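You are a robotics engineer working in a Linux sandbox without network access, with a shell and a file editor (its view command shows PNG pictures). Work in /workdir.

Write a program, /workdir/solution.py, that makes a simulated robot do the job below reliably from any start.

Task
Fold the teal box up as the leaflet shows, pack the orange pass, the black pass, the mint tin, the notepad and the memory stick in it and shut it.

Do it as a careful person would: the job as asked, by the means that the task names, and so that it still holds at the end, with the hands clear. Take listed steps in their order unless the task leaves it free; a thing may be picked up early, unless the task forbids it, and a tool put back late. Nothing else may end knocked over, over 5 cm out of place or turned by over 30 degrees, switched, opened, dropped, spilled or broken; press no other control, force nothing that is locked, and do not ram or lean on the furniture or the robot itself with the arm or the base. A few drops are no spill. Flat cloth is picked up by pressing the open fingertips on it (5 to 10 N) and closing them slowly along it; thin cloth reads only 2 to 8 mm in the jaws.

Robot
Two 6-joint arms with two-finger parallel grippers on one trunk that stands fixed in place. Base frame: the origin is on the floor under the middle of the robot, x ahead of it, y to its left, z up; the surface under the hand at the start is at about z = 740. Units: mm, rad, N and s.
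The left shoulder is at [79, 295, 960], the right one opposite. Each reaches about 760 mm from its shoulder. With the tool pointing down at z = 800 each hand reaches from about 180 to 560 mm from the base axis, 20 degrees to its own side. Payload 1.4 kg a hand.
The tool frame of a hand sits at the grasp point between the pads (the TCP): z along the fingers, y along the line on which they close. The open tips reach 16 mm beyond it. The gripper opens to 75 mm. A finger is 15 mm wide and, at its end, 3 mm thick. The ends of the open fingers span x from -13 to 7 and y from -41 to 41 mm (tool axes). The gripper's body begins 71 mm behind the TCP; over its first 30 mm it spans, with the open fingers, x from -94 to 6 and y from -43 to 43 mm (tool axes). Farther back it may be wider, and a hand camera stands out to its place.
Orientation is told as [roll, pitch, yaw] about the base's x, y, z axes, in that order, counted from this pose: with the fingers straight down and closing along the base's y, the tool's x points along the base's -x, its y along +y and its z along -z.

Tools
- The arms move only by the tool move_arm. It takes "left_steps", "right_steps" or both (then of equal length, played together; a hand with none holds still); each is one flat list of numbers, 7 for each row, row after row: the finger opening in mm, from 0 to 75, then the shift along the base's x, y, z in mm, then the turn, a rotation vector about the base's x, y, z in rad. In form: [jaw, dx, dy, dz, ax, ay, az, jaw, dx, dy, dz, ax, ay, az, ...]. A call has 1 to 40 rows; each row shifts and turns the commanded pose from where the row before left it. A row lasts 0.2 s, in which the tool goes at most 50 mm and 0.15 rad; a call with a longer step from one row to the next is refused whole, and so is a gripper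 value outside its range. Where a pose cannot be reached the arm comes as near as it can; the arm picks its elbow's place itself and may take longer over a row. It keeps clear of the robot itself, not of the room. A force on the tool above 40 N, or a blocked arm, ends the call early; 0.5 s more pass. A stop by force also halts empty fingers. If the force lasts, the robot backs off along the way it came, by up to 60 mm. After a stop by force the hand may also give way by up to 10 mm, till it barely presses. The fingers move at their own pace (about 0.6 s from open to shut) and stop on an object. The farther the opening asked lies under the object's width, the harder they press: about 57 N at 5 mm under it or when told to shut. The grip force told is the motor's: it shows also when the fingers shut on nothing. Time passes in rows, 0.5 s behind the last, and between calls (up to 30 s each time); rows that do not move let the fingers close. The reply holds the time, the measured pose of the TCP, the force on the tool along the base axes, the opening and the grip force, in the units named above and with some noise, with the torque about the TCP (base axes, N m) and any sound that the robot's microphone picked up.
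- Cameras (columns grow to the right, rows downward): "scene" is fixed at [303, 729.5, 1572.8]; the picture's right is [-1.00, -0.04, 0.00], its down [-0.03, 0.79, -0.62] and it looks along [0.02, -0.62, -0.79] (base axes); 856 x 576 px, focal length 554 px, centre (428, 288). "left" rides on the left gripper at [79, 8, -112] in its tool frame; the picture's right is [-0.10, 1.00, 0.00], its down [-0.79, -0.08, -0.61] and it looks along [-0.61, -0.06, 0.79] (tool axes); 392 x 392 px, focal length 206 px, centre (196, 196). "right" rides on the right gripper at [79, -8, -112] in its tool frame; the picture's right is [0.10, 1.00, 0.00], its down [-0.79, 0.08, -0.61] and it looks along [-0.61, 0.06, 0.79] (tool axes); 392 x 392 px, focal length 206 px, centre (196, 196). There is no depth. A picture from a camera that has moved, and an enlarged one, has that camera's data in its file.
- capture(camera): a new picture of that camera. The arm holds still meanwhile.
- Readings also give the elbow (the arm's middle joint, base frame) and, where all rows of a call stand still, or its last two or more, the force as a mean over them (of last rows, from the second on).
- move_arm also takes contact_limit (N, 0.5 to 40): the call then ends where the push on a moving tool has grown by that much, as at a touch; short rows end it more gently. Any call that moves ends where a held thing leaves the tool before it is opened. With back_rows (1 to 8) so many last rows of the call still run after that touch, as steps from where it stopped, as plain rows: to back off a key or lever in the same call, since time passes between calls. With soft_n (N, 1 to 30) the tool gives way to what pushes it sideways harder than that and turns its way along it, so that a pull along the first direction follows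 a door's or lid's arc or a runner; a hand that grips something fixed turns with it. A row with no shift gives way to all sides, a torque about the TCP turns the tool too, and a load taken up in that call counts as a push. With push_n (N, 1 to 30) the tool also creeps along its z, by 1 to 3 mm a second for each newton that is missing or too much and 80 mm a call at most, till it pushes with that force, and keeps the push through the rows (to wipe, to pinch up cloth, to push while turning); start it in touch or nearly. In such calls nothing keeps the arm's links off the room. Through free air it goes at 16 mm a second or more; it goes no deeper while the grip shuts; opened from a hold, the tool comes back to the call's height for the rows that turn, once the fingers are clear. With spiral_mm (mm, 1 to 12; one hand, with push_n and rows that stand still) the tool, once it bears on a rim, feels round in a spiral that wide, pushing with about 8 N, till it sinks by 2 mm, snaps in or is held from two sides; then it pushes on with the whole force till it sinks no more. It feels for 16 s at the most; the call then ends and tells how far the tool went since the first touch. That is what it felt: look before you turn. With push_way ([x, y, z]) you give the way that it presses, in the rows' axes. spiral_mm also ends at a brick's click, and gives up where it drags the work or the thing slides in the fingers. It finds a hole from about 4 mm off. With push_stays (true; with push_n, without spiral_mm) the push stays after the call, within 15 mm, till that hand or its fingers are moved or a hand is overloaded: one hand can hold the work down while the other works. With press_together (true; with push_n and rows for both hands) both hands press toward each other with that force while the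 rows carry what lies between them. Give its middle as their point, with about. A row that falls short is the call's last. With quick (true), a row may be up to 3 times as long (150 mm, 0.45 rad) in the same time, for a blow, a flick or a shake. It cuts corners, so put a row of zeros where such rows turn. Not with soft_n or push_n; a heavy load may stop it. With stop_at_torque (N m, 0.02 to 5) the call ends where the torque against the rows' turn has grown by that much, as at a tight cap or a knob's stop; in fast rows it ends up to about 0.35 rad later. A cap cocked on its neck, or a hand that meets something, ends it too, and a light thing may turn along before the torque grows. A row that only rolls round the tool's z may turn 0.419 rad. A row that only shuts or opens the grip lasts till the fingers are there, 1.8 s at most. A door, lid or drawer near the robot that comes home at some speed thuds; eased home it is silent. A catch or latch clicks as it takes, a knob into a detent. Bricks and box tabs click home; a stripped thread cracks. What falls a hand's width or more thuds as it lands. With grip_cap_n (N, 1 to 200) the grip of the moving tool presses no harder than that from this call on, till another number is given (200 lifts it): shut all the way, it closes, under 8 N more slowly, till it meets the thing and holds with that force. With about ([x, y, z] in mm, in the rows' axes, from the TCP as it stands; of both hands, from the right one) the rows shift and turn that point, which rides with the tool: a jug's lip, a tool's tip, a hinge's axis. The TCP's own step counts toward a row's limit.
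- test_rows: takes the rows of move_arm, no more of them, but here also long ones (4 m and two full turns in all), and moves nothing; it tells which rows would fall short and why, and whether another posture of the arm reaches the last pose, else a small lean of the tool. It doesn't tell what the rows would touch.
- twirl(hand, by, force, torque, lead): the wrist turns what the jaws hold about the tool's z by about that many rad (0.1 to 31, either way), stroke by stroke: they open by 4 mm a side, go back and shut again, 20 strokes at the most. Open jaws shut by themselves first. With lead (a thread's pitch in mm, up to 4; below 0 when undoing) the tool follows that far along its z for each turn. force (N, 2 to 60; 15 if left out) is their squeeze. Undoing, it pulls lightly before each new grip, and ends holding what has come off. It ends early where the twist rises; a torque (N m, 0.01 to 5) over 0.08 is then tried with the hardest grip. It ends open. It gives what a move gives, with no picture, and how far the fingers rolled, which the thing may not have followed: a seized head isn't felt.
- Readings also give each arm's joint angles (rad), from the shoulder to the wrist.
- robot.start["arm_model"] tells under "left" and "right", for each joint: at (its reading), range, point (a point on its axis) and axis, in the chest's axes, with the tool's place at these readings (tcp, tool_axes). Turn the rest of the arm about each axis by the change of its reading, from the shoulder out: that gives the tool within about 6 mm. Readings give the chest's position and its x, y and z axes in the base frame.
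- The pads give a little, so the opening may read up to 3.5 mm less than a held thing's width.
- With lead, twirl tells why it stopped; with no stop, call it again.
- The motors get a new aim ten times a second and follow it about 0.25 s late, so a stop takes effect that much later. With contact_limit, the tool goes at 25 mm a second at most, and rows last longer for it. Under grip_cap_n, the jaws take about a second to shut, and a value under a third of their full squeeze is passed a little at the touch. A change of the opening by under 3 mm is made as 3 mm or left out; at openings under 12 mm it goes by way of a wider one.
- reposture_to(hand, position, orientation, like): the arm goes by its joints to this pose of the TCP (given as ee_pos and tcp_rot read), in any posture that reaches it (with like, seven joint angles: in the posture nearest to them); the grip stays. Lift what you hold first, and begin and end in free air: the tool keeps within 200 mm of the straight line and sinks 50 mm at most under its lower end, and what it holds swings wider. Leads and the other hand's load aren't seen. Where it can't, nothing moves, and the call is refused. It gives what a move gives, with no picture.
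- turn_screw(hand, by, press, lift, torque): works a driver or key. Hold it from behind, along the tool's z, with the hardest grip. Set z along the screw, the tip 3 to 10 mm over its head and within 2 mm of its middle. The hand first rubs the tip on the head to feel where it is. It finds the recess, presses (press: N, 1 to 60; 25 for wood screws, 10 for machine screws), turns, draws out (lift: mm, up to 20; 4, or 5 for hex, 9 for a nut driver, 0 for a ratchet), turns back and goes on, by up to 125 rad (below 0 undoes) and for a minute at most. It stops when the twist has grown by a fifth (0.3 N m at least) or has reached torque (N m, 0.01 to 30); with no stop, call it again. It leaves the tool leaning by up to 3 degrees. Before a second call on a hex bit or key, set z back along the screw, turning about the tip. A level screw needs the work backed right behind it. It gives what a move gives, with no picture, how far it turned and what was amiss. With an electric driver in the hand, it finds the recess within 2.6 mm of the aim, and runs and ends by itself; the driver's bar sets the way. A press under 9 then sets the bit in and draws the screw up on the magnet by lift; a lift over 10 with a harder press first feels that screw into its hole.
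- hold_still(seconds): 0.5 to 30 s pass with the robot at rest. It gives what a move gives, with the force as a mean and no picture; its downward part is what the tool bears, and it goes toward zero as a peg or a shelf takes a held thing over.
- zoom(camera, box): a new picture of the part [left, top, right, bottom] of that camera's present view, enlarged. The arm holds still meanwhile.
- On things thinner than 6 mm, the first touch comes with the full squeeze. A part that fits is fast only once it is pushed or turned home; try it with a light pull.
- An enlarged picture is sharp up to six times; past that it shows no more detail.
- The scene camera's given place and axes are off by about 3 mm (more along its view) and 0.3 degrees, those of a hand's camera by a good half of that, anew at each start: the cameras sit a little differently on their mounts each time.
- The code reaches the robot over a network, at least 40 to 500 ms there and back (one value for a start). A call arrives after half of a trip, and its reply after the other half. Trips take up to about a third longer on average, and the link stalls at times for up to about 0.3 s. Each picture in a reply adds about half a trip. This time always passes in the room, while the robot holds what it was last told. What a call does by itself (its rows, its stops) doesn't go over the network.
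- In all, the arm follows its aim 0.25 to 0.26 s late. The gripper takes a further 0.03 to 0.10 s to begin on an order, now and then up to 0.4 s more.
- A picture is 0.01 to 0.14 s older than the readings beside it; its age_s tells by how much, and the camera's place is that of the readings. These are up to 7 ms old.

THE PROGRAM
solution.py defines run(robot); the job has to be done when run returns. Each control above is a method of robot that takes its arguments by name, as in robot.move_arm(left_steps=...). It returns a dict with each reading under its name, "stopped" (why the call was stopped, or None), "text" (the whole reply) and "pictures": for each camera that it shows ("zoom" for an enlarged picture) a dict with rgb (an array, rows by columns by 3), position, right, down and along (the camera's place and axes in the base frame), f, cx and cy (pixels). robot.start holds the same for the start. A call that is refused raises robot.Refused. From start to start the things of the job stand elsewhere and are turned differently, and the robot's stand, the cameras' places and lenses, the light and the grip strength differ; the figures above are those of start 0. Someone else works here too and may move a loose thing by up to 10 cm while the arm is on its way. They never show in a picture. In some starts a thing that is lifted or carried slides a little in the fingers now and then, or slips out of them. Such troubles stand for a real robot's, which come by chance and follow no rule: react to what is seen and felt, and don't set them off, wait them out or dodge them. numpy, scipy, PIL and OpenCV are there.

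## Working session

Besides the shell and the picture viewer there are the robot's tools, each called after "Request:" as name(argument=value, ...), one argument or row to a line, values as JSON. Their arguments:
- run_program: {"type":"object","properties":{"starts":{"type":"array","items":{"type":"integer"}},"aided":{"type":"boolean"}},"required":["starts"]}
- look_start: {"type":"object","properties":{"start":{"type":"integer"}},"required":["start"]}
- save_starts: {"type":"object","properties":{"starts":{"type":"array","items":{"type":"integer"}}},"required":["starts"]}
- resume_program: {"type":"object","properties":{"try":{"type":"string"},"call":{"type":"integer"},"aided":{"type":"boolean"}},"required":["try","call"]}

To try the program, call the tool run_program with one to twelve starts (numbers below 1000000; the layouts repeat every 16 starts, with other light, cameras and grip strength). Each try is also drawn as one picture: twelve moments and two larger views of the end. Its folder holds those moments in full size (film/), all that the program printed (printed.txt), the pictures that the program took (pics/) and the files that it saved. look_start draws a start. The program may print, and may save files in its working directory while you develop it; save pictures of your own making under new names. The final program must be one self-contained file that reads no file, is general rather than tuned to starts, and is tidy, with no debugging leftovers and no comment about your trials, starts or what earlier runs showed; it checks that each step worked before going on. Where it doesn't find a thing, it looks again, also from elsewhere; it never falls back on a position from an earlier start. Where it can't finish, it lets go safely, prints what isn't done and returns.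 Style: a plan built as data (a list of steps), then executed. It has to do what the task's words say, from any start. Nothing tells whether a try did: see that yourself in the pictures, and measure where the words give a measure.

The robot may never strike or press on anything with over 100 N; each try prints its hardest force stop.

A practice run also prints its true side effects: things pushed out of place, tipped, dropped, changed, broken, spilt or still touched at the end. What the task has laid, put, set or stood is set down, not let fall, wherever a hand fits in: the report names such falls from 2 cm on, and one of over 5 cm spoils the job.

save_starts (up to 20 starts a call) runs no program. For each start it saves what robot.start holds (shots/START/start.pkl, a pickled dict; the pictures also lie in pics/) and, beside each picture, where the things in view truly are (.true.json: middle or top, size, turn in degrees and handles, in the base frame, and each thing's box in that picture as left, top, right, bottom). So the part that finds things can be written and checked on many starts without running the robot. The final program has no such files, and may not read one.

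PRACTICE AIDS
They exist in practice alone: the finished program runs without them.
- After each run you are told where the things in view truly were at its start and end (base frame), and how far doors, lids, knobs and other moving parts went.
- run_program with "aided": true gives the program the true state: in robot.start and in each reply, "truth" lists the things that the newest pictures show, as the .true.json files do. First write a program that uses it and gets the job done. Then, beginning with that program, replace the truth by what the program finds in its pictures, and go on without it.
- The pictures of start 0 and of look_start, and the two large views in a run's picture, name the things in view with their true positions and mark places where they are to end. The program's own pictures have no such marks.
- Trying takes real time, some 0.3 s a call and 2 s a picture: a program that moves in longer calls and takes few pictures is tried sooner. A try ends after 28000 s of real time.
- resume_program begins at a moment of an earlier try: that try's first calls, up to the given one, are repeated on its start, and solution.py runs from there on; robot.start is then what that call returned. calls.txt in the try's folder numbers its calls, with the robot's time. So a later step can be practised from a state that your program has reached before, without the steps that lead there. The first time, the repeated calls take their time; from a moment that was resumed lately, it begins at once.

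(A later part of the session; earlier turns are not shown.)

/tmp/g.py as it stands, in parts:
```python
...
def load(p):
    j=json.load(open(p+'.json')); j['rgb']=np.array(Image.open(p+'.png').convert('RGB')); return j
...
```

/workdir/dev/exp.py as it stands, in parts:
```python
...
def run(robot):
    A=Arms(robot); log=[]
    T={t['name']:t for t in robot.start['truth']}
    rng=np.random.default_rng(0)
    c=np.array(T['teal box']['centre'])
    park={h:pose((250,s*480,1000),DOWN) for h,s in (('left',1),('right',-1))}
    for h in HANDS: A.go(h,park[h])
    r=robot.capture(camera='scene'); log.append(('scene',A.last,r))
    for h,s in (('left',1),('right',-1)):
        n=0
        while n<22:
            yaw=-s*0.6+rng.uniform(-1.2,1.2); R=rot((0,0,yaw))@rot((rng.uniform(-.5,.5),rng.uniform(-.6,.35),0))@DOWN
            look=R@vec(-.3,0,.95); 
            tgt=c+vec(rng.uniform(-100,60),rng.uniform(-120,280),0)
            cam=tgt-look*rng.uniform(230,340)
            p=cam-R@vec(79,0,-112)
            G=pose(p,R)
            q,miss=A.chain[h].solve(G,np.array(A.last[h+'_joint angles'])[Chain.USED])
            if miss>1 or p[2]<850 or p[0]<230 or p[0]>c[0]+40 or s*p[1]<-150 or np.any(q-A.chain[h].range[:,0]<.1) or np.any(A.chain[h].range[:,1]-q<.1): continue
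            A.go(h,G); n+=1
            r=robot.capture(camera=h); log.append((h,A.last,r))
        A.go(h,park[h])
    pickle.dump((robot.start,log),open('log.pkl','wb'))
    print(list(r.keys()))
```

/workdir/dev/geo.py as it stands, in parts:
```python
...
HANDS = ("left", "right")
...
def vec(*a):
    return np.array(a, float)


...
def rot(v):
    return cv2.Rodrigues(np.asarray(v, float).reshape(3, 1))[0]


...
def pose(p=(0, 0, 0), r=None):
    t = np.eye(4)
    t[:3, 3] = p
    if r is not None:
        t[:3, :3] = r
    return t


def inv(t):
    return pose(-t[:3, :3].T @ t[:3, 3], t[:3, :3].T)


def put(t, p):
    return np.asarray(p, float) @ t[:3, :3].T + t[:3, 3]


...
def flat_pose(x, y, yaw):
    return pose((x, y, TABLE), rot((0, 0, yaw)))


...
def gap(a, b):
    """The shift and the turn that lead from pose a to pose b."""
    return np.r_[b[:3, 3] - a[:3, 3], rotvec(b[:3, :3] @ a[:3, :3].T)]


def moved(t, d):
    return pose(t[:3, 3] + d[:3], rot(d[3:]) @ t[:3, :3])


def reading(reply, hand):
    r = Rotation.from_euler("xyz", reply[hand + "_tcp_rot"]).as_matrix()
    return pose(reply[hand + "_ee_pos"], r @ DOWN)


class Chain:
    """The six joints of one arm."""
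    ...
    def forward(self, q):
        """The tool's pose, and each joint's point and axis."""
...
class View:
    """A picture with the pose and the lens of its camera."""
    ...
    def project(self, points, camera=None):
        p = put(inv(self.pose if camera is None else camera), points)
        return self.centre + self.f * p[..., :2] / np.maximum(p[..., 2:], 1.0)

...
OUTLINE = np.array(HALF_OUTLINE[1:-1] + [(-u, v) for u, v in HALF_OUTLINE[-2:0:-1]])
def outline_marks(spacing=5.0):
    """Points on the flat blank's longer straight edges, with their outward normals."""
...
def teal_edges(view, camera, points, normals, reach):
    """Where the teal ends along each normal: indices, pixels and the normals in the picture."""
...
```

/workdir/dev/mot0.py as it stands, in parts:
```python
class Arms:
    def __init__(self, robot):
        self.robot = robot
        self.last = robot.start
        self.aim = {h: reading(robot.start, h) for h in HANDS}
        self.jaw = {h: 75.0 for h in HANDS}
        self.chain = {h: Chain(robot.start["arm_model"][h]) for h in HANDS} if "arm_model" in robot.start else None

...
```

Request:
run_program(
  starts=[2,9,12],
  aided=true,
)

```text
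start 2: the program ran to its end; ended at 119 s after 93 calls; force stops 0; side effects: none; picture: runs/004_start2/film.png
truly, at the start (base frame, mm): teal box middle [419.0, -103.0, 741.0], turned -3.0 degrees; orange pass middle [321.0, -409.0, 748.0], turned 29.0 degrees; teal box inside top [419.0, -102.0, 743.0], turned -3.0 degrees; black pass middle [567.0, -400.0, 748.0], turned 39.0 degrees; mint tin middle [531.0, 318.0, 749.0], turned 171.0 degrees; notepad middle [352.0, 313.0, 749.0], turned 52.0 degrees; memory stick middle [613.0, 414.0, 749.0], turned 155.0 degrees; green lanyard head middle [350.0, -789.0, 795.0], turned -90.0 degrees; teal box inner wall middle [410.0, -281.0, 741.0], turned to -0.0 degrees (shut 90.0, open 0.0); teal box wall top middle [411.0, -251.0, 741.0], turned to -0.0 degrees (shut 90.0, open 0.0); teal box left front ear middle [280.0, -214.0, 741.0], turned to -0.0 degrees (shut 90.0, open 0.0); teal box front wall middle [413.0, -222.0, 741.0], turned to -0.0 degrees (shut 90.0, open 0.0); teal box lid flap middle [436.0, 236.0, 741.0], turned to 0.0 degrees (shut 90.0, open 0.0); long lanyard rest middle [341.0, -865.0, 765.0], turned -90.0 degrees; teal box left lid wing middle [308.0, 137.0, 741.0], turned to 0.0 degrees (shut 90.0, open 0.0); teal box right front ear middle [545.0, -228.0, 741.0], turned to -0.0 degrees (shut 90.0, open 0.0)
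truly, at the end (base frame, mm): teal box middle [419.0, -103.0, 741.0], turned -3.0 degrees; orange pass middle [321.0, -409.0, 748.0], turned 29.0 degrees; teal box inside top [419.0, -102.0, 743.0], turned -3.0 degrees; black pass middle [567.0, -400.0, 748.0], turned 39.0 degrees; mint tin middle [531.0, 318.0, 749.0], turned 171.0 degrees; notepad middle [352.0, 313.0, 749.0], turned 52.0 degrees; memory stick middle [613.0, 414.0, 749.0], turned 155.0 degrees; teal box inner wall middle [410.0, -281.0, 741.0], turned to -0.0 degrees (shut 90.0, open 0.0); teal box left front ear middle [280.0, -214.0, 741.0], turned to -0.0 degrees (shut 90.0, open 0.0); teal box wall top middle [411.0, -251.0, 741.0], turned to -0.0 degrees (shut 90.0, open 0.0); green lanyard head middle [350.0, -789.0, 795.0], turned -90.0 degrees; teal box front wall middle [413.0, -222.0, 741.0], turned to -0.0 degrees (shut 90.0, open 0.0); teal box lid flap middle [436.0, 236.0, 741.0], turned to 0.0 degrees (shut 90.0, open 0.0); teal box left lid wing middle [308.0, 137.0, 741.0], turned to 0.0 degrees (shut 90.0, open 0.0)
truly, parts that move: teal box inner wall turns from 90 (shut) to 0 (open) degrees: -0 at the start, -0 to -0 on the way, -0 at the end; teal box wall top turns from 90 (shut) to 0 (open) degrees: -0 at the start, -0 to -0 on the way, -0 at the end; teal box left front ear turns from 90 (shut) to 0 (open) degrees: -0 at the start, -0 to -0 on the way, -0 at the end; teal box front wall turns from 90 (shut) to 0 (open) degrees: -0 at the start, -0 to -0 on the way, -0 at the end; teal box lid flap turns from 90 (shut) to 0 (open) degrees: 0 at the start, 0 to 0 on the way, 0 at the end; teal box left lid wing turns from 90 (shut) to 0 (open) degrees: 0 at the start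, 0 to 0 on the way, 0 at the end; teal box right front ear turns from 90 (shut) to 0 (open) degrees: -0 at the start, -0 to -0 on the way, -0 at the end; teal box lid turns from 90 (shut) to 0 (open) degrees: 0 at the start, 0 to 0 on the way, 0 at the end
['stopped', 'text', 'taken', 'truth', 'pictures']

start 9: the program ran to its end; ended at 115 s after 93 calls; force stops 0; side effects: none; picture: runs/004_start9/film.png
truly, at the start (base frame, mm): teal box middle [445.0, -4.0, 741.0], turned -12.0 degrees; orange pass middle [350.0, -358.0, 748.0], turned -114.0 degrees; teal box inside top [445.0, -2.0, 743.0], turned -12.0 degrees; black pass middle [497.0, -427.0, 748.0], turned 24.0 degrees; mint tin middle [320.0, 384.0, 749.0], turned 46.0 degrees; notepad middle [396.0, 506.0, 749.0], turned 95.0 degrees; memory stick middle [506.0, 429.0, 749.0], turned 133.0 degrees; teal box left lid wing middle [373.0, 251.0, 741.0], turned to 0.0 degrees (shut 90.0, open 0.0); teal box left back ear middle [338.0, 138.0, 741.0], turned to 0.0 degrees (shut 90.0, open 0.0); teal box left front ear middle [290.0, -92.0, 741.0], turned to -0.0 degrees (shut 90.0, open 0.0); teal box left side middle [314.0, 23.0, 741.0], turned to 0.0 degrees (shut 90.0, open 0.0); teal box lid middle [492.0, 222.0, 741.0], turned to 0.0 degrees (shut 90.0, open 0.0); teal box back wall middle [469.0, 112.0, 741.0], turned to -0.0 degrees (shut 90.0, open 0.0); teal box front wall middle [420.0, -120.0, 741.0], turned to -0.0 degrees (shut 90.0, open 0.0); teal box wall top middle [414.0, -149.0, 741.0], turned to -0.0 degrees (shut 90.0, open 0.0); teal box inner wall middle [408.0, -178.0, 741.0], turned to -0.0 degrees (shut 90.0, open 0.0)
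truly, at the end (base frame, mm): teal box middle [445.0, -4.0, 741.0], turned -12.0 degrees; orange pass middle [350.0, -358.0, 748.0], turned -114.0 degrees; teal box inside top [445.0, -2.0, 743.0], turned -12.0 degrees; black pass middle [497.0, -427.0, 748.0], turned 24.0 degrees; mint tin middle [320.0, 384.0, 749.0], turned 46.0 degrees; notepad middle [396.0, 506.0, 749.0], turned 95.0 degrees; memory stick middle [506.0, 429.0, 749.0], turned 133.0 degrees; green lanyard head middle [350.0, -739.0, 795.0], turned -90.0 degrees; teal box left lid wing middle [373.0, 251.0, 741.0], turned to 0.0 degrees (shut 90.0, open 0.0); pass sleeve middle [250.0, -811.0, 784.0], turned -90.0 degrees; teal box lid flap middle [514.0, 328.0, 741.0], turned to 0.0 degrees (shut 90.0, open 0.0); teal box inner wall middle [408.0, -178.0, 741.0], turned to -0.0 degrees (shut 90.0, open 0.0); long lanyard rest middle [341.0, -815.0, 765.0], turned -90.0 degrees; teal box wall top middle [414.0, -149.0, 741.0], turned to -0.0 degrees (shut 90.0, open 0.0); teal box lid middle [492.0, 222.0, 741.0], turned to 0.0 degrees (shut 90.0, open 0.0)
truly, parts that move: teal box left lid wing turns from 90 (shut) to 0 (open) degrees: 0 at the start, 0 to 0 on the way, 0 at the end; teal box left back ear turns from 90 (shut) to 0 (open) degrees: 0 at the start, 0 to 0 on the way, 0 at the end; teal box left front ear turns from 90 (shut) to 0 (open) degrees: -0 at the start, -0 to -0 on the way, -0 at the end; teal box left side turns from 90 (shut) to 0 (open) degrees: 0 at the start, 0 to 0 on the way, 0 at the end; teal box lid turns from 90 (shut) to 0 (open) degrees: 0 at the start, 0 to 0 on the way, 0 at the end; teal box back wall turns from 90 (shut) to 0 (open) degrees: -0 at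 the start, -0 to -0 on the way, -0 at the end; teal box front wall turns from 90 (shut) to 0 (open) degrees: -0 at the start, -0 to -0 on the way, -0 at the end; teal box wall top turns from 90 (shut) to 0 (open) degrees: -0 at the start, -0 to -0 on the way, -0 at the end
['stopped', 'text', 'taken', 'truth', 'pictures']

start 12: the program ran to its end; ended at 130 s after 93 calls; force stops 0; side effects: none; picture: runs/004_start12/film.png
truly, at the start (base frame, mm): teal box middle [425.0, -112.0, 741.0], turned -9.0 degrees; orange pass middle [271.0, -417.0, 748.0], turned 86.0 degrees; teal box inside top [425.0, -110.0, 743.0], turned -9.0 degrees; black pass middle [406.0, -477.0, 748.0], turned 1.0 degrees; mint tin middle [298.0, 270.0, 749.0], turned -152.0 degrees; notepad middle [304.0, 451.0, 749.0], turned 174.0 degrees; memory stick middle [446.0, 350.0, 749.0], turned 137.0 degrees; teal box left lid wing middle [339.0, 139.0, 741.0], turned to 0.0 degrees (shut 90.0, open 0.0); teal box lid middle [460.0, 117.0, 741.0], turned to 0.0 degrees (shut 90.0, open 0.0); teal box lid flap middle [476.0, 224.0, 741.0], turned to 0.0 degrees (shut 90.0, open 0.0); teal box left back ear middle [311.0, 24.0, 741.0], turned to 0.0 degrees (shut 90.0, open 0.0); teal box left side middle [293.0, -92.0, 741.0], turned to 0.0 degrees (shut 90.0, open 0.0); teal box left front ear middle [275.0, -208.0, 741.0], turned to -0.0 degrees (shut 90.0, open 0.0); teal box back wall middle [443.0, 5.0, 741.0], turned to -0.0 degrees (shut 90.0, open 0.0); teal box front wall middle [407.0, -229.0, 741.0], turned to -0.0 degrees (shut 90.0, open 0.0); teal box wall top middle [402.0, -258.0, 741.0], turned to -0.0 degrees (shut 90.0, open 0.0)
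truly, at the end (base frame, mm): teal box middle [425.0, -112.0, 741.0], turned -9.0 degrees; orange pass middle [271.0, -417.0, 748.0], turned 86.0 degrees; teal box inside top [425.0, -110.0, 743.0], turned -9.0 degrees; black pass middle [406.0, -477.0, 748.0], turned 1.0 degrees; mint tin middle [298.0, 270.0, 749.0], turned -152.0 degrees; notepad middle [304.0, 451.0, 749.0], turned 174.0 degrees; memory stick middle [446.0, 350.0, 749.0], turned 137.0 degrees; teal box inner wall middle [398.0, -287.0, 741.0], turned to -0.0 degrees (shut 90.0, open 0.0); green lanyard head middle [300.0, -789.0, 795.0], turned -90.0 degrees; teal box wall top middle [402.0, -258.0, 741.0], turned to -0.0 degrees (shut 90.0, open 0.0); teal box left front ear middle [275.0, -208.0, 741.0], turned to -0.0 degrees (shut 90.0, open 0.0); teal box front wall middle [407.0, -229.0, 741.0], turned to -0.0 degrees (shut 90.0, open 0.0); teal box lid flap middle [476.0, 224.0, 741.0], turned to 0.0 degrees (shut 90.0, open 0.0); teal box left lid wing middle [339.0, 139.0, 741.0], turned to 0.0 degrees (shut 90.0, open 0.0); pass sleeve middle [200.0, -861.0, 784.0], turned -90.0 degrees
truly, parts that move: teal box left lid wing turns from 90 (shut) to 0 (open) degrees: 0 at the start, 0 to 0 on the way, 0 at the end; teal box lid turns from 90 (shut) to 0 (open) degrees: 0 at the start, 0 to 0 on the way, 0 at the end; teal box lid flap turns from 90 (shut) to 0 (open) degrees: 0 at the start, 0 to 0 on the way, 0 at the end; teal box left back ear turns from 90 (shut) to 0 (open) degrees: 0 at the start, 0 to 0 on the way, 0 at the end; teal box left side turns from 90 (shut) to 0 (open) degrees: 0 at the start, 0 to 0 on the way, 0 at the end; teal box left front ear turns from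 90 (shut) to 0 (open) degrees: -0 at the start, -0 to -0 on the way, -0 at the end; teal box back wall turns from 90 (shut) to 0 (open) degrees: -0 at the start, -0 to -0 on the way, -0 at the end; teal box front wall turns from 90 (shut) to 0 (open) degrees: -0 at the start, -0 to -0 on the way, -0 at the end
['stopped', 'text', 'taken', 'truth', 'pictures']
```

```bash
cd /workdir; ls runs; ls runs/*start12
```

```text
002_start2
003_start9
004_start12
004_start2
004_start9
calls.txt
film
film.png
log.pkl
pics
printed.txt
solution.py
```

```bash
cd /workdir/dev; cat > tools.py <<'E'
import pickle, json, sys
from geo import *
from PIL import Image
np.set_printoptions(precision=2,suppress=True,linewidth=200)
LOCAL={'teal box':(0,0),'teal box lid flap':(0,317.7),'teal box lid':(0,144.5),'teal box right lid wing':(102,231.2),'teal box left lid wing':(-102,231.2),'teal box left side':(-106.6,0),'teal box right side':(106.6,0),'teal box left back ear':(-133.8,88.3),'teal box right back ear':(133.8,88.3),'teal box left front ear':(-133.8,-88.3),'teal box right front ear':(133.8,-88.3),'teal box back wall':(0,91.7),'teal box front wall':(0,-91.7),'teal box wall top':(0,-145),'teal box inner wall':(0,-151.7)}
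def true_flat(truths):
    T={t['name']:t for tr in truths for t in tr}
    A=np.array([LOCAL[n] for n in T if n in LOCAL]); B=np.array([T[n].get('pivot',T[n].get('centre'))[:2] for n in T if n in LOCAL])
    a,b=A-A.mean(0),B-B.mean(0)
    yaw=np.arctan2((a[:,0]*b[:,1]-a[:,1]*b[:,0]).sum(),(a*b).sum())
    t=B.mean(0)-rot((0,0,yaw))[:2,:2]@A.mean(0)
    return flat_pose(*t,yaw)
def sheet(ims,path,cols=4):
    h=max(i.shape[0] for i in ims); w=max(i.shape[1] for i in ims)
    rows=(len(ims)+cols-1)//cols; out=np.zeros((rows*h,cols*w,3),'u1')
    for k,i in enumerate(ims): out[k//cols*h:k//cols*h+i.shape[0],k%cols*w:k%cols*w+i.shape[1]]=i
    Image.fromarray(out).save(path)
E
cat > /tmp/c.py <<'E'
import sys; sys.path.insert(0,'/workdir/dev')
from tools import *
P,N=outline_marks()
res={}
for s in (2,9,12):
    start,log=pickle.load(open(f'/workdir/runs/004_start{s}/log.pkl','rb'))
    B=true_flat([r['truth'] for _,_,r in log]); W=put(B,P); NW=N@B[:3,:3].T
    ims=[]; out=[]
    for h,last,r in log:
        v=View(r['pictures'][h]); cam=v.pose.copy(); x=np.zeros(6)
        sig=vec(10,10,10,.06,.06,.06)
        for reach,sc in ((26,8),(14,3),(6,1),(3,.5),(3,.3)):
            i,px,n=teal_edges(v,moved(cam,x),W,NW,reach)
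            if len(i)<5: break
            f=lambda x: np.r_[((v.project(W[i],moved(cam,x))-px)*n).sum(1)/sc,x/sig]
            o=least_squares(f,x,loss='cauchy',x_scale=sig); x=o.x
        if len(i)<5: continue
        cov=np.linalg.inv(o.jac.T@o.jac)
        im=v.rgb.astype('u1').copy()
        for p in v.project(put(B,np.c_[OUTLINE,0*OUTLINE[:,0]+3]),moved(cam,x)): cv2.circle(im,tuple(np.clip(np.round(p),-99,2000).astype(int)),2,(255,0,0),-1)
        for p in px: cv2.circle(im,tuple(np.round(p).astype(int)),1,(255,255,0),-1)
        ims.append(im)
        rms=np.sqrt(np.mean((f(x)[:-6]*sc)**2))
        if h=='scene': print(s,'scene',x[:3],np.degrees(x[3:]),rms,len(i)); continue
        Tr=reading(last,h); Tt=moved(cam,x)@inv(cam)@Tr; g=gap(Tr,Tt)
        q=np.array(last[h+'_joint angles'])[Chain.USED]; fk=gap(Tr,Chain(start['arm_model'][h]).forward(q)[0])
        if s==2: print(h,len(i),'%.2f'%rms,'tcp',g[:3],'rot(tool)',np.degrees(Tr[:3,:3].T@g[3:]),'sd',np.sqrt(np.diag(cov))[:3].max().round(1),'q',q,'fk',np.linalg.norm(fk[:3]).round(1))
        out.append((h,q,Tr,cam,W[i],px,n,v.f,v.centre,rms,np.sqrt(np.diag(cov))[:3].max(),g))
    res[s]=(start['arm_model'],out)
    if s==2: sheet(ims[1:13],'/tmp/a.png')
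pickle.dump(res,open('/tmp/cal.pkl','wb'))
E
python3 /tmp/c.py
```

```text
2 scene [-5.25  3.04 -2.  ] [-0.29 -0.62 -0.16] 0.15915170823952016 301
left 195 0.30 tcp [-2.36  5.16  5.43] rot(tool) [ 1.08 -2.24  0.44] sd 0.4 q [0.05 0.23 2.03 0.81 1.11 0.32] fk 0.3
left 187 0.39 tcp [-1.    5.14  9.59] rot(tool) [-1.02 -1.61  0.44] sd 0.8 q [ 0.42 -0.1   2.37  0.45  1.17 -0.56] fk 0.3
left 123 0.17 tcp [-2.05  4.4   6.22] rot(tool) [ 1.32 -1.67 -0.44] sd 1.2 q [0.75 0.4  1.85 0.43 1.74 0.56] fk 0.2
left 162 0.23 tcp [-3.44  2.56  5.63] rot(tool) [-0.51 -1.89  0.63] sd 0.5 q [ 0.62  0.46  1.72  0.5   1.19 -0.12] fk 0.7
left 171 0.36 tcp [-7.66 -2.18  4.65] rot(tool) [-1.1  -1.62 -0.93] sd 0.6 q [ 1.16 -0.06  2.21  0.64  1.95 -0.23] fk 0.3
left 205 0.30 tcp [-8.14 -5.75  1.13] rot(tool) [ 0.02 -1.95 -1.41] sd 0.3 q [1.09 0.64 1.25 1.29 2.04 0.35] fk 0.5
left 203 0.27 tcp [-8.41 -1.86  5.65] rot(tool) [ 1.66 -1.15 -0.7 ] sd 0.3 q [0.98 0.09 2.2  0.45 1.95 1.23] fk 0.4
left 160 0.25 tcp [-5.34 -3.32  4.96] rot(tool) [ 1.26 -1.76 -1.23] sd 0.5 q [0.74 0.24 1.86 0.87 1.86 0.85] fk 0.2
left 114 0.23 tcp [-3.36 -0.65  6.06] rot(tool) [ 1.56 -1.8  -0.65] sd 1.0 q [0.37 0.46 1.73 0.8  1.55 0.87] fk 0.7
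left 175 0.27 tcp [-6.34  1.6   5.13] rot(tool) [-0.16 -1.74 -1.09] sd 0.5 q [1.07 0.36 1.89 0.41 2.08 0.13] fk 0.5
left 193 0.24 tcp [-4.76  1.54  4.54] rot(tool) [ 1.73 -1.37  0.59] sd 0.2 q [0.62 0.46 1.78 0.67 1.21 1.12] fk 0.6
left 132 0.23 tcp [-4.19 -3.41  2.94] rot(tool) [ 1.79 -0.94 -1.56] sd 0.7 q [0.84 0.57 1.54 1.06 1.87 1.39] fk 0.4
left 127 0.18 tcp [-2.36  2.47  4.26] rot(tool) [-1.27 -1.32  0.32] sd 0.8 q [ 0.75  1.02  0.78  0.95  1.18 -0.54] fk 0.5
left 164 0.23 tcp [-0.27  0.78  8.28] rot(tool) [-1.56 -0.84  0.13] sd 0.8 q [ 0.51  0.48  1.46  0.92  1.25 -1.02] fk 0.2
left 89 0.37 tcp [-5.34 -2.94  4.47] rot(tool) [-0.89 -1.42 -1.54] sd 1.5 q [ 0.98  0.46  1.71  0.94  2.05 -0.39] fk 0.4
left 106 0.21 tcp [-1.09 -5.18  3.  ] rot(tool) [ 1.93 -1.05 -1.59] sd 1.0 q [0.55 0.82 1.19 1.33 1.82 1.16] fk 0.6
left 145 0.23 tcp [-7.16 -4.38  1.36] rot(tool) [ 0.76 -1.42 -2.02] sd 0.6 q [0.95 0.5  1.53 1.12 2.15 0.95] fk 0.7
left 168 0.26 tcp [-3.21  0.89  4.59] rot(tool) [ 0.14 -2.16  0.65] sd 0.7 q [0.61 0.34 1.9  0.59 1.22 0.23] fk 0.4
left 180 0.35 tcp [-4.75 -0.54  8.47] rot(tool) [-0.54 -2.12 -0.14] sd 0.3 q [ 0.54  0.17  1.99  0.51  1.53 -0.24] fk 0.3
left 175 0.29 tcp [-6.65 -4.62  1.76] rot(tool) [ 1.09 -0.84 -1.66] sd 0.4 q [1.03 0.69 1.24 1.19 2.14 1.38] fk 0.3
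left 177 0.38 tcp [-3.2  -1.55  4.05] rot(tool) [ 0.98 -2.21 -0.42] sd 0.3 q [0.6  0.45 1.69 0.94 1.55 0.61] fk 0.2
left 119 0.24 tcp [-5.07  1.08  5.75] rot(tool) [ 0.85 -1.71 -0.63] sd 3.4 q [0.83 0.53 1.63 0.54 1.71 0.67] fk 1.0
right 213 0.21 tcp [-3.44 -3.09 -4.38] rot(tool) [-1.38 -1.09  3.08] sd 0.6 q [ 0.64 -0.39  2.38  0.83  1.63 -1.03] fk 0.4
right 245 0.16 tcp [-0.08  0.47  1.07] rot(tool) [-0.83 -1.92  3.33] sd 0.3 q [-0.06  0.28  1.81  1.02  1.19 -1.35] fk 0.3
right 107 0.24 tcp [-0.61 -2.36 -0.66] rot(tool) [-1.76 -0.66  3.22] sd 1.5 q [ 0.5   0.43  1.6   1.18  1.44 -0.63] fk 0.4
right 120 0.14 tcp [-0.08 -1.07  1.56] rot(tool) [-1.69  0.67  3.21] sd 2.1 q [0.08 0.61 1.44 1.07 1.32 0.11] fk 0.1
right 206 0.22 tcp [-1.92 -4.12 -4.04] rot(tool) [-1.9   0.29  2.96] sd 0.6 q [ 0.79 -0.19  2.29  0.7   1.86 -0.45] fk 0.5
right 176 0.15 tcp [-1.27 -3.49  1.5 ] rot(tool) [-1.53 -0.86  3.54] sd 0.6 q [ 0.24  0.38  1.78  0.78  1.04 -0.72] fk 0.5
right 163 0.15 tcp [ 0.57 -3.01  0.82] rot(tool) [-1.74 -0.46  3.5 ] sd 0.4 q [ 0.27  0.63  1.5   1.02  1.2  -0.41] fk 0.4
right 90 0.11 tcp [ 1.34 -1.43  0.34] rot(tool) [-1.55  0.92  3.1 ] sd 3.7 q [0.24 0.81 1.21 1.2  1.38 0.34] fk 0.7
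right 143 0.18 tcp [-0.53 -4.78 -1.35] rot(tool) [-1.27  0.81  3.38] sd 0.7 q [0.59 0.25 2.12 0.38 1.26 0.05] fk 0.5
right 122 0.13 tcp [ 0.87 -2.01  1.75] rot(tool) [-1.04  1.41  3.2 ] sd 0.7 q [0.22 0.51 1.7  0.91 1.25 0.64] fk 0.5
right 151 0.17 tcp [-1.09 -4.8  -3.27] rot(tool) [-0.74  1.48  3.23] sd 0.5 q [0.76 0.65 1.21 1.16 1.55 0.5 ] fk 0.6
right 165 0.14 tcp [-2.04 -2.99 -2.73] rot(tool) [-1.73  0.79  3.08] sd 0.4 q [ 0.64  0.72  1.22  1.17  1.68 -0.1 ] fk 0.6
right 97 0.14 tcp [ 2.34 -8.98 -4.15] rot(tool) [-0.96  1.7   2.9 ] sd 1.2 q [0.74 0.7  1.48 0.34 1.42 0.36] fk 0.5
right 195 0.21 tcp [-1.25 -2.25  0.82] rot(tool) [-1.71  0.5   3.25] sd 0.3 q [ 0.35  0.28  1.85  0.92  1.29 -0.1 ] fk 0.7
right 120 0.14 tcp [ 0.33 -4.03 -2.64] rot(tool) [-0.3   1.92  3.3 ] sd 1.1 q [0.68 0.65 1.24 1.38 1.9  0.93] fk 0.2
right 120 0.16 tcp [ 0.62 -8.11 -6.25] rot(tool) [-1.99  0.32  3.19] sd 0.7 q [ 0.91  0.88  1.03  1.03  1.67 -0.58] fk 0.2
right 110 0.12 tcp [-0.19 -2.48 -0.25] rot(tool) [-1.02  1.45  3.34] sd 0.8 q [0.41 0.79 1.11 1.11 1.38 0.34] fk 0.4
right 183 0.16 tcp [-0.8  -3.92 -2.96] rot(tool) [-1.3   1.4   3.09] sd 0.2 q [0.56 0.06 2.23 0.48 1.69 0.24] fk 0.4
right 141 0.14 tcp [-1.24 -6.43 -3.4 ] rot(tool) [-1.62 -0.46  3.45] sd 0.7 q [ 0.72  0.62  1.28  1.03  1.45 -0.88] fk 0.1
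right 144 0.18 tcp [-0.88 -5.66 -2.58] rot(tool) [0.5  1.53 3.19] sd 0.6 q [0.63 0.68 1.24 1.03 1.45 1.22] fk 0.3
right 202 0.23 tcp [ 0.89 -7.14 -5.31] rot(tool) [0.8  1.82 2.46] sd 0.3 q [1.04 0.09 2.28 0.47 2.1  1.28] fk 0.4
right 147 0.14 tcp [ 0.76 -0.92  1.77] rot(tool) [-1.4   1.19  3.3 ] sd 0.4 q [0.12 0.31 1.77 1.   1.33 0.38] fk 0.5
9 scene [ 2.45 -1.21 -1.6 ] [-0.07  0.44 -0.51] 0.1768791934316122 247
12 scene [-14.74   9.66   4.11] [-0.56 -0.6   0.01] 0.19565866959842493 301
```

View /tmp/a.png

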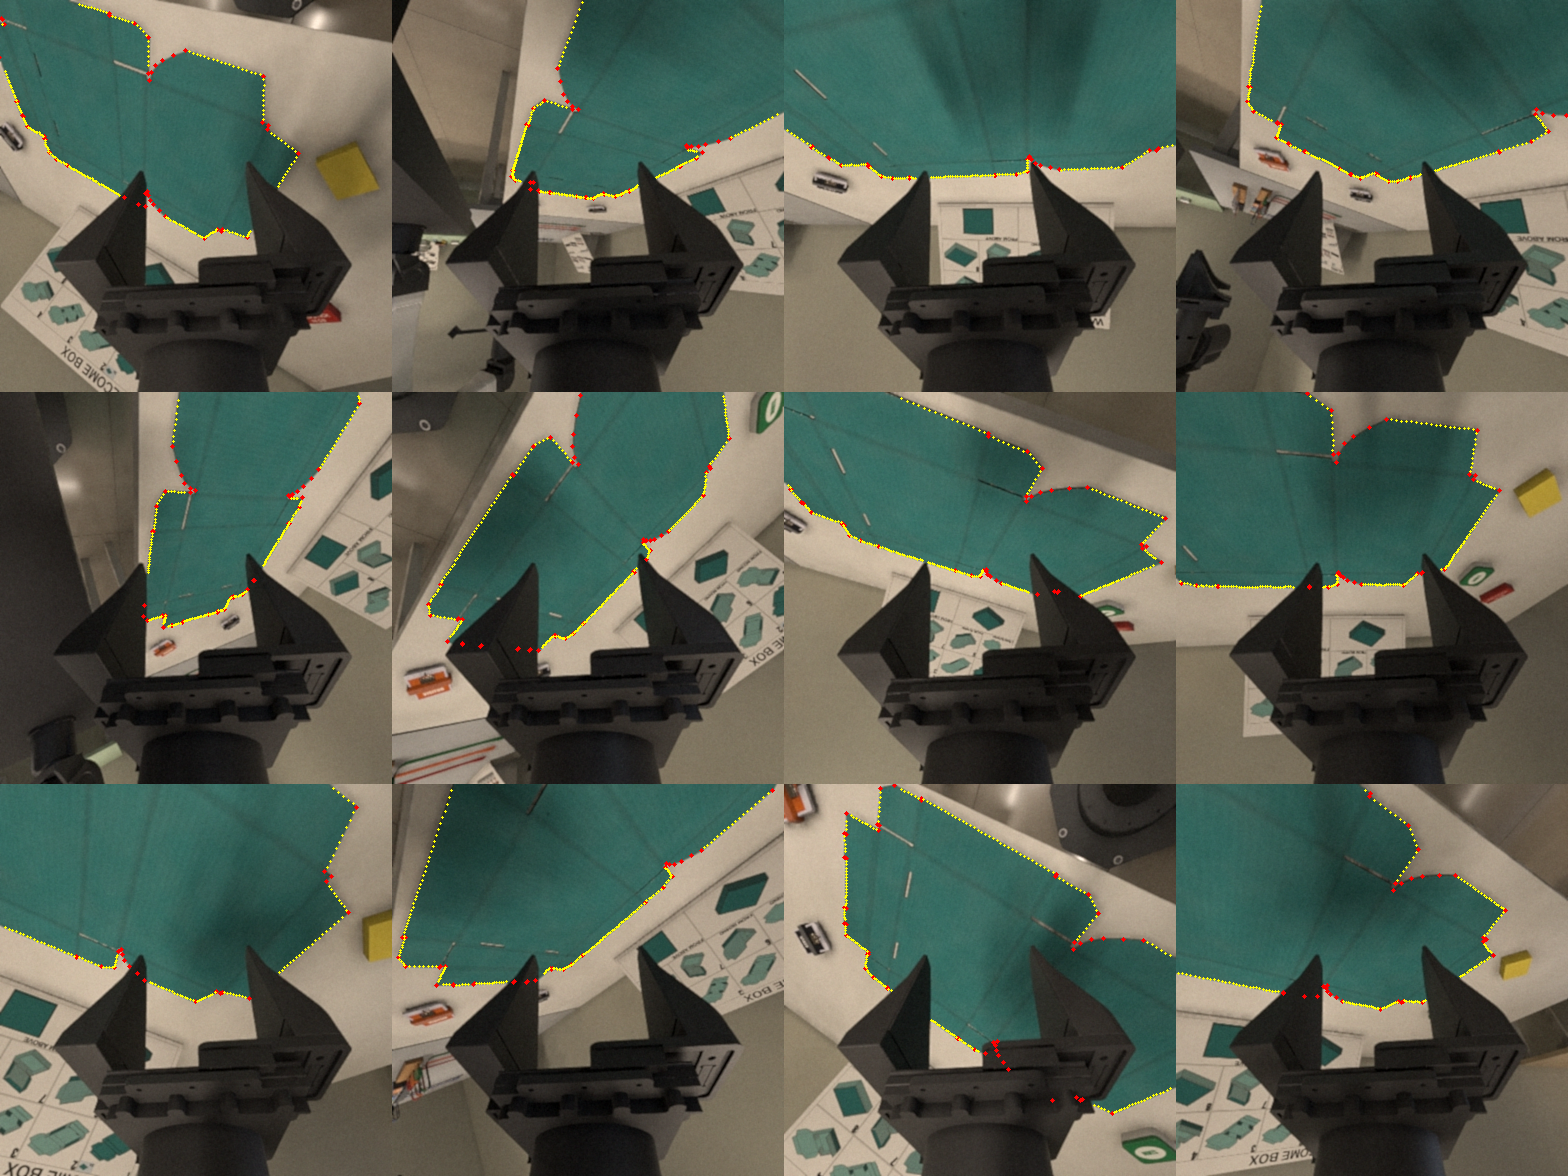

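```bash
cd /workdir/dev; cat > /tmp/d.py <<'E'
import sys; sys.path.insert(0,'/workdir/dev')
from tools import *
res=pickle.load(open('/tmp/cal.pkl','rb'))
def grav(ch,q):
    t,p,a=ch.forward(q)
    com=[(p[1]+p[2])/2,(p[2]+p[3])/2,(p[3]+p[4])/2,p[5],put(t,(-40,0,-90))]
    m=[1.2,0.9,0.45,0.4,0.6]
    tau=np.zeros(6)
    for j in range(1,6):
        for k in range(j-1,5): tau[j]+=a[j]@np.cross((com[k]-p[j])/1000,(0,0,-9.8*m[k]))
    return tau
for s,(am,out) in res.items():
  for h in HANDS:
    ch=Chain(am[h]); D=[o for o in out if o[0]==h]
    G=[grav(ch,o[1]) for o in D]; F0=[inv(ch.forward(o[1])[0]) for o in D]
    for name,use in (('off+cam',[1]*12+[0]*6+[0]*6+[1]+[0]*6),('+sag',[1]*18+[0]*6+[1]+[0]*6),('+gain',[1]*25+[0]*6),('sag+base',[1]*18+[0]*6+[1]+[1]*6)):
        sig=np.r_[[.04]*6,[2]*3,[.004]*3,[.01]*6,[.02]*6,1,[3]*3,[.005]*3]*np.maximum(use,1e-4)
        def tcp(x,k):
            o=D[k]; return moved(np.eye(4),x[25:31])@ch.forward(o[1]+x[:6]+x[12:18]*G[k]+x[18:24]*(o[1]-ch.at))[0]@F0[k]@o[2]
        def cam(x,k):
            o=D[k]; return tcp(x,k)@pose(x[6:9],rot(x[9:12]))@inv(o[2])@o[3]
        def f(x):
            r=[]
            for k,o in enumerate(D):
                p=put(inv(cam(x,k)),o[4][::3]); px=o[8]+o[7]*p[:,:2]/p[:,2:]
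                r.append((((px-o[5][::3])*o[6][::3]).sum(1)+x[24])/.5)
            return np.r_[np.concatenate(r),x/sig]
        o=least_squares(f,np.zeros(31),loss='soft_l1',x_scale=sig); x=o.x
        rms=np.sqrt(np.mean(f(x)[:-31]**2))*.5
        print(s,h,name,'rms %.2f'%rms,'off',np.degrees(x[:6]),'cam',x[6:9],np.degrees(x[9:12]),'sag',np.degrees(x[13:17]),'bias %.2f'%x[24], np.degrees(x[18:24]) if name=='+gain' else '', (x[25:28],np.degrees(x[28:31])) if name=='sag+base' else '')
E
python3 /tmp/d.py
```

```text
2 left off+cam rms 1.03 off [ 0.09  0.66 -0.25 -1.43 -0.27  0.55] cam [ 2.97  1.79 -8.19] [ 0.06 -0.34 -0.06] sag [ 0.  0.  0. -0.] bias -1.64  
2 left +sag rms 0.81 off [ 0.04 -1.82  0.74 -2.07 -0.36  0.42] cam [ 1.32  0.98 -4.8 ] [-0.23 -0.12 -0.04] sag [0.13 0.09 0.45 0.69] bias -1.31  
2 left +gain rms 0.79 off [-0.14 -0.86  1.51 -2.49 -0.36  0.08] cam [ 1.78  0.88 -5.92] [-0.23 -0.22 -0.03] sag [ 0.   -0.02  0.51  2.02] bias -1.16 [ 0.1   0.28 -0.44 -0.15  1.    0.29] 
2 left sag+base rms 0.52 off [-0.31  0.04  0.31 -2.05 -0.49  0.46] cam [-0.18  1.52 -1.79] [-0.07  0.03 -0.02] sag [ 0.08 -0.02  0.75  1.06] bias -0.71  (array([13.21, -1.32, -0.48]), array([-0.15, -1.34, -0.17]))
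2 right off+cam rms 1.13 off [-1.36  1.34 -1.14  1.25 -2.15  1.95] cam [ 0.54 -0.83 -2.61] [ 0.2  -0.25  0.01] sag [ 0.  0.  0. -0.] bias 0.36  
2 right +sag rms 0.78 off [-1.35 -0.8  -0.9   1.51 -2.05  1.88] cam [-0.48 -1.7   6.28] [ 0.09 -0.04  0.01] sag [0.09 0.02 1.48 0.81] bias -0.17  
2 right +gain rms 0.71 off [-0.67 -1.52  2.07  0.96 -2.08  1.93] cam [-0.87 -1.88  4.06] [0.07 0.02 0.02] sag [ 0.23 -0.53  2.57  0.25] bias -0.72 [-0.58 -1.7  -0.45  0.74 -0.39 -0.07] 
2 right sag+base rms 0.52 off [-0.77 -0.64 -0.09  1.08 -2.24  2.53] cam [-1.1  -1.62  3.16] [0.12 0.04 0.02] sag [0.09 0.08 0.78 1.38] bias -0.39  (array([17.83, -1.95, -3.  ]), array([ 0.09, -0.82,  0.12]))
9 left off+cam rms 0.95 off [-0.28  0.1  -0.04 -0.1  -0.15 -0.89] cam [ 1.27  0.78 -1.46] [-0.06 -0.37  0.08] sag [ 0.  0.  0. -0.] bias -0.19  
9 left +sag rms 0.72 off [-0.29 -0.34  0.63 -0.74 -0.17 -0.94] cam [ 0.45  0.82 -2.44] [-0.07 -0.18  0.09] sag [ 0.03 -0.02  0.36 -0.81] bias -0.21  
9 left +gain rms 0.66 off [-0.18 -0.1  -0.46 -0.77 -0.18 -0.94] cam [ 0.47  0.92 -2.6 ] [-0.1  -0.22  0.09] sag [ 0.03  0.18 -0.17 -1.29] bias -0.45 [-0.45 -0.39 -0.32 -0.61 -0.51 -0.14] 
9 left sag+base rms 0.55 off [-0.24 -0.47  1.16 -0.8  -0.26 -0.73] cam [0.02 1.   0.08] [-0.09 -0.07  0.05] sag [ 0.07 -0.    0.62  0.89] bias -0.38  (array([16.5 , -3.41,  0.89]), array([-0.23, -0.91, -0.19]))
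9 right off+cam rms 1.79 off [-0.55  1.01 -1.72  3.19  1.15 -1.94] cam [-0.    0.41  0.71] [ 0.11 -0.08 -0.  ] sag [-0.  0.  0. -0.] bias 1.28  
9 right +sag rms 1.27 off [-0.62  2.45 -2.7   3.04  1.22 -1.91] cam [ 0.5   1.37 -1.63] [-0.   -0.07 -0.01] sag [-0.04 -0.01  0.9  -1.42] bias 0.84  
9 right +gain rms 1.01 off [-0.62  1.15 -3.1   3.63  1.24 -1.97] cam [ 0.48  1.13 -2.45] [-0.03 -0.11 -0.03] sag [ 0.22 -0.1   1.32 -1.48] bias 0.34 [-0.9  -1.43  0.53  0.69 -0.54 -0.24] 
9 right sag+base rms 0.45 off [ 0.12  0.55 -0.3   2.38  0.86 -0.94] cam [-0.28  1.07 -0.36] [ 0.02 -0.16 -0.02] sag [0.05 0.11 0.46 0.85] bias 0.08  (array([31.8 ,  0.56, -2.83]), array([-0.08, -1.28,  0.17]))
12 left off+cam rms 1.04 off [-0.53  0.89 -0.54  0.34 -0.73 -1.95] cam [ 1.75 -0.02 -2.21] [ 0.12 -0.24  0.02] sag [-0.  0.  0. -0.] bias -0.35  
12 left +sag rms 0.78 off [-0.68  0.07 -1.03  0.29 -0.98 -2.18] cam [ 1.8  -0.39  1.08] [-0.14 -0.15 -0.01] sag [0.04 0.12 0.86 0.21] bias -0.65  
12 left +gain rms 0.76 off [-0.6   1.86 -2.64  0.12 -0.98 -2.19] cam [ 1.47 -0.49  0.89] [-0.15 -0.22 -0.01] sag [-0.18  0.47 -0.35 -1.07] bias -0.79 [-0.19  0.68 -0.67 -1.28 -0.73  0.1 ] 
12 left sag+base rms 0.45 off [-0.32 -0.11  0.32 -0.2  -1.29 -1.58] cam [0.92 0.23 2.51] [-0.08 -0.11  0.02] sag [0.06 0.07 0.69 1.1 ] bias -0.37  (array([20.86,  1.67, -1.42]), array([ 0.04, -1.15, -0.13]))
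12 right off+cam rms 1.71 off [ 1.39  0.43  0.51 -3.8   0.94  0.57] cam [  5.41   2.43 -10.6 ] [-0.06 -0.8  -0.08] sag [ 0. -0. -0.  0.] bias -1.28  
12 right +sag rms 0.99 off [ 0.98 -3.46  2.49 -5.59  0.44  0.04] cam [ 0.93  3.34 -6.92] [ 0.2  -0.04 -0.13] sag [ 0.16  0.3  -0.53  1.68] bias -1.48  
12 right +gain rms 0.93 off [ 0.98 -0.84  2.27 -5.52  0.5   0.1 ] cam [ 0.98  3.14 -6.85] [ 0.17 -0.11 -0.16] sag [-0.34  0.39  0.03 -0.17] bias -1.08 [ 0.32  3.69  0.03  0.35 -0.79  0.12] 
12 right sag+base rms 0.46 off [ 0.19 -1.27  0.84 -4.74  0.54 -0.7 ] cam [ 0.79  2.07 -0.55] [-0.09 -0.14 -0.11] sag [0.1  0.03 0.65 1.41] bias -0.24  (array([-5.47,  2.5 ,  0.98]), array([ 0.02, -0.65, -0.11]))
```

```bash
cd /workdir/dev; cat > /tmp/d.py <<'E'
import sys; sys.path.insert(0,'/workdir/dev')
from tools import *
res=pickle.load(open('/tmp/cal.pkl','rb'))
def grav(ch,q):
    t,p,a=ch.forward(q)
    com=[(p[1]+p[2])/2,(p[2]+p[3])/2,(p[3]+p[4])/2,p[5],put(t,(-40,0,-90))]
    m=[1.2,0.9,0.45,0.4,0.6]
    tau=np.zeros(6)
    for j in range(1,6):
        for k in range(j-1,5): tau[j]+=a[j]@np.cross((com[k]-p[j])/1000,(0,0,-9.8*m[k]))
    return tau
S=dict(off=[.04]*6,cam=[2]*3+[.004]*3,sag=[.01]*6,gain=[.02]*6,bias=[1],tr=[20]*3,br=[.01]*3,tool=[5]*3,back=[.003]*6)
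ix={};k=0
for n,v in S.items(): ix[n]=slice(k,k+len(v)); k+=len(v)
NP=k
for s,(am,out) in res.items():
  for h in HANDS:
    ch=Chain(am[h]); D=[o for o in out if o[0]==h]
    G=[grav(ch,o[1]) for o in D]; F0=[inv(ch.forward(o[1])[0]) for o in D]
    SG=[np.sign(D[k][1]-(D[k-1][1] if k else ch.at)) for k in range(len(D))]
    for use in ('off cam bias tr','off cam bias tr sag','off cam bias tr sag br','off cam bias tr sag back','off cam bias tr sag gain'):
        use=use.split()
        sig=np.concatenate([np.array(v)*(1 if n in use else 1e-4) for n,v in S.items()])
        def tcp(x,k):
            o=D[k]; return pose(x[ix['tr']]+ch.points[0],rot(x[ix['br']]))@pose(-ch.points[0])@ch.forward(o[1]+x[ix['off']]+x[ix['sag']]*G[k]+x[ix['back']]*SG[k]+x[ix['gain']]*(o[1]-ch.at))[0]@F0[k]@o[2]
        def cam(x,k):
            o=D[k]; c=x[ix['cam']]; return tcp(x,k)@pose(c[:3],rot(c[3:]))@inv(o[2])@o[3]
        def f(x):
            r=[]
            for k,o in enumerate(D):
                p=put(inv(cam(x,k)),o[4][::3]); px=o[8]+o[7]*p[:,:2]/p[:,2:]
                r.append((((px-o[5][::3])*o[6][::3]).sum(1)+x[ix['bias']])/.5)
            return np.r_[np.concatenate(r),x/sig]
        o=least_squares(f,np.zeros(NP),loss='soft_l1',x_scale=sig); x=o.x
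        rms=np.sqrt(np.mean(f(x)[:-NP]**2))*.5
        print(s,h[0],'rms %.2f'%rms,*[f'{n}{np.round(x[ix[n]]*np.where(np.array(S[n])<.1,57.3,1),2).tolist()}'.replace(' ','') for n in use])
E
python3 /tmp/d.py
```

```text
2 l rms 0.90 off[-0.03,1.11,0.11,-2.49,-0.23,0.48] cam[2.4,1.05,-5.75,-0.01,-0.26,-0.03] bias[-1.1] tr[-3.79,1.9,6.95]
2 l rms 0.75 off[-0.34,-0.84,-0.21,-2.05,-0.28,0.14] cam[0.96,1.05,-3.24,-0.17,-0.07,-0.02] bias[-1.2] tr[-5.63,-0.51,2.12] sag[0.0,0.09,0.11,0.7,0.47,-0.11]
2 l rms 0.52 off[-0.13,0.09,0.29,-2.05,-0.49,0.47] cam[-0.2,1.51,-1.69,-0.07,0.04,-0.02] bias[-0.71] tr[-7.39,0.98,-0.08] sag[-0.0,0.08,-0.01,0.75,1.1,0.14] br[-0.18,-1.37,0.01]
2 l rms 0.62 off[-0.41,-0.92,0.51,-1.91,-0.2,0.15] cam[0.74,1.36,-5.52,-0.13,-0.04,-0.02] bias[-1.21] tr[-5.61,-1.67,-0.14] sag[-0.0,0.11,-0.08,0.8,0.25,0.17] back[-0.13,-0.05,0.01,0.07,-0.05,0.05]
2 l rms 0.73 off[-0.35,0.42,0.73,-3.1,-0.29,-0.05] cam[0.83,1.06,-4.09,-0.16,-0.12,-0.01] bias[-1.38] tr[-4.35,-1.45,5.04] sag[-0.0,-0.06,0.1,0.62,0.29,0.16] gain[0.0,0.15,-0.69,-0.29,-0.04,0.21]
2 r rms 0.87 off[-0.59,0.89,-0.46,1.15,-2.21,2.6] cam[1.24,-0.22,-2.57,0.33,-0.32,0.03] bias[-0.11] tr[6.88,-4.41,-0.59]
2 r rms 0.61 off[-0.74,-1.87,0.09,1.25,-2.17,2.36] cam[-0.93,-1.25,0.2,0.22,0.03,0.05] bias[-0.66] tr[8.32,-1.67,-5.07] sag[-0.0,0.13,0.12,0.7,0.58,0.13]
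2 r rms 0.52 off[-0.6,-0.6,-0.1,1.08,-2.24,2.54] cam[-1.11,-1.62,3.21,0.12,0.04,0.02] bias[-0.39] tr[5.33,-3.29,-2.69] sag[-0.0,0.09,0.08,0.78,1.41,0.45] br[0.1,-0.85,-0.04]
2 r rms 0.51 off[-0.67,-1.61,0.15,1.37,-2.16,2.43] cam[-0.95,-1.17,0.57,0.2,-0.04,0.05] bias[-0.68] tr[7.72,-2.51,-5.0] sag[0.0,0.11,0.04,0.77,0.81,-0.02] back[-0.1,0.05,0.05,0.01,-0.01,-0.0]
2 r rms 0.58 off[-0.49,-1.28,1.5,0.86,-2.2,2.38] cam[-0.78,-1.26,0.5,0.2,-0.01,0.03] bias[-0.7] tr[7.71,-2.15,-2.12] sag[-0.0,0.1,-0.16,1.57,-0.25,0.07] gain[-0.22,-0.04,-0.03,0.71,-0.59,-0.01]
9 l rms 0.76 off[-0.01,0.43,0.89,-1.03,-0.17,-0.74] cam[1.68,0.73,-1.76,-0.08,-0.32,0.02] bias[-0.65] tr[3.97,0.15,5.4]
9 l rms 0.64 off[-0.13,-1.11,1.32,-0.9,-0.21,-0.84] cam[0.49,0.91,-2.07,-0.09,-0.16,0.06] bias[-0.66] tr[5.12,-1.18,2.0] sag[-0.0,0.08,0.02,0.34,0.02,0.74]
9 l rms 0.55 off[-0.04,-0.46,1.15,-0.8,-0.26,-0.73] cam[-0.0,0.99,0.18,-0.1,-0.06,0.05] bias[-0.37] tr[2.85,0.1,0.56] sag[0.0,0.08,-0.0,0.63,0.93,0.89] br[-0.25,-0.94,0.0]
9 l rms 0.55 off[-0.1,-0.79,0.59,-1.03,-0.23,-0.8] cam[0.21,0.79,-2.35,-0.15,-0.21,0.04] bias[-0.71] tr[4.29,-0.69,2.77] sag[-0.0,0.08,0.16,0.26,0.13,-0.33] back[-0.14,-0.11,-0.05,0.01,-0.01,-0.01]
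9 l rms 0.61 off[-0.13,-0.68,2.36,-1.67,-0.22,-0.84] cam[0.4,0.99,-3.1,-0.09,-0.13,0.08] bias[-0.85] tr[5.94,-1.64,3.21] sag[-0.0,0.03,-0.04,0.49,0.06,0.17] gain[-0.1,-0.21,-0.47,-0.05,0.02,-0.13]
9 r rms 0.82 off[0.3,1.06,0.07,2.4,1.16,-0.97] cam[1.17,1.68,-4.93,0.14,-0.32,-0.04] bias[-0.31] tr[15.81,2.82,1.29]
9 r rms 0.72 off[0.17,-0.23,-0.56,2.6,1.13,-1.15] cam[0.46,1.91,-4.09,0.2,-0.23,-0.03] bias[-0.36] tr[15.49,3.64,-2.05] sag[0.0,0.06,0.17,0.3,0.16,0.02]
9 r rms 0.45 off[0.28,0.59,-0.32,2.38,0.86,-0.93] cam[-0.31,1.08,-0.28,0.02,-0.15,-0.02] bias[0.07] tr[12.1,1.98,-1.31] sag[-0.0,0.05,0.12,0.47,0.89,0.29] br[-0.06,-1.32,0.02]
9 r rms 0.67 off[0.1,-0.15,-0.34,2.38,1.17,-1.2] cam[0.37,1.67,-2.89,0.18,-0.19,-0.04] bias[-0.52] tr[14.31,4.27,-0.28] sag[0.0,0.07,0.14,0.37,0.48,-0.05] back[-0.06,-0.06,0.01,0.01,-0.01,-0.03]
9 r rms 0.71 off[0.14,-0.21,2.6,1.52,1.12,-1.14] cam[0.31,1.8,-3.6,0.19,-0.22,-0.03] bias[-0.73] tr[16.2,4.54,2.72] sag[-0.0,0.11,-0.27,1.49,-0.18,-0.01] gain[-0.05,-0.9,-0.38,0.77,-0.33,0.01]
12 l rms 0.84 off[-0.12,0.76,0.37,-0.26,-0.96,-1.55] cam[2.99,-0.27,-2.81,-0.04,-0.35,0.06] bias[-0.63] tr[6.11,1.56,2.56]
12 l rms 0.71 off[-0.33,-0.31,-0.7,-0.28,-1.06,-1.83] cam[2.0,-0.41,1.34,-0.22,-0.19,0.02] bias[-0.92] tr[4.78,0.16,3.23] sag[0.0,0.05,0.28,0.56,0.8,-0.02]
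12 l rms 0.45 off[-0.17,-0.12,0.34,-0.18,-1.29,-1.58] cam[0.91,0.23,2.51,-0.08,-0.11,0.02] bias[-0.36] tr[3.21,0.93,-0.3] sag[0.0,0.06,0.07,0.69,1.11,0.21] br[0.03,-1.16,0.01]
12 l rms 0.61 off[-0.41,0.35,-1.18,-0.44,-1.04,-1.87] cam[1.75,0.13,-0.54,-0.18,-0.23,-0.02] bias[-0.89] tr[3.62,0.01,3.99] sag[-0.0,0.04,0.32,0.48,0.65,0.08] back[-0.12,-0.04,0.03,0.06,0.01,0.04]
12 l rms 0.69 off[-0.38,0.89,-0.41,-0.72,-1.06,-1.89] cam[1.7,-0.48,0.53,-0.23,-0.22,0.01] bias[-1.05] tr[6.15,-1.19,2.44] sag[0.0,-0.14,0.37,-0.03,0.11,0.31] gain[0.09,0.58,-0.76,-0.84,-0.3,0.15]
12 r rms 0.74 off[0.12,0.81,-0.03,-4.84,0.62,-0.66] cam[2.77,3.13,-6.7,0.08,-0.5,-0.09] bias[0.31] tr[-16.77,0.67,4.58]
12 r rms 0.51 off[-0.01,-2.17,0.88,-4.5,0.6,-0.87] cam[0.82,2.3,-2.77,-0.02,-0.14,-0.11] bias[-0.46] tr[-14.4,3.2,-0.65] sag[-0.0,0.13,0.05,0.63,0.8,0.49]
12 r rms 0.46 off[0.07,-1.28,0.84,-4.74,0.54,-0.71] cam[0.79,2.06,-0.54,-0.09,-0.14,-0.11] bias[-0.24] tr[-16.54,2.1,1.54] sag[0.0,0.1,0.03,0.65,1.41,0.84] br[0.02,-0.65,0.0]
12 r rms 0.40 off[0.12,-1.86,1.07,-4.6,0.6,-0.82] cam[0.46,2.36,-2.35,-0.03,-0.16,-0.03] bias[-0.6] tr[-14.57,1.69,0.3] sag[0.0,0.11,-0.01,0.65,0.93,0.18] back[-0.11,0.03,0.03,-0.0,-0.05,-0.03]
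12 r rms 0.47 off[0.09,-0.64,0.88,-4.9,0.61,-0.79] cam[0.66,2.1,-1.89,-0.05,-0.18,-0.12] bias[-0.67] tr[-15.7,1.64,2.25] sag[-0.0,-0.02,0.03,0.89,-1.62,0.07] gain[-0.41,0.5,-0.25,0.04,-1.55,-0.1]
```

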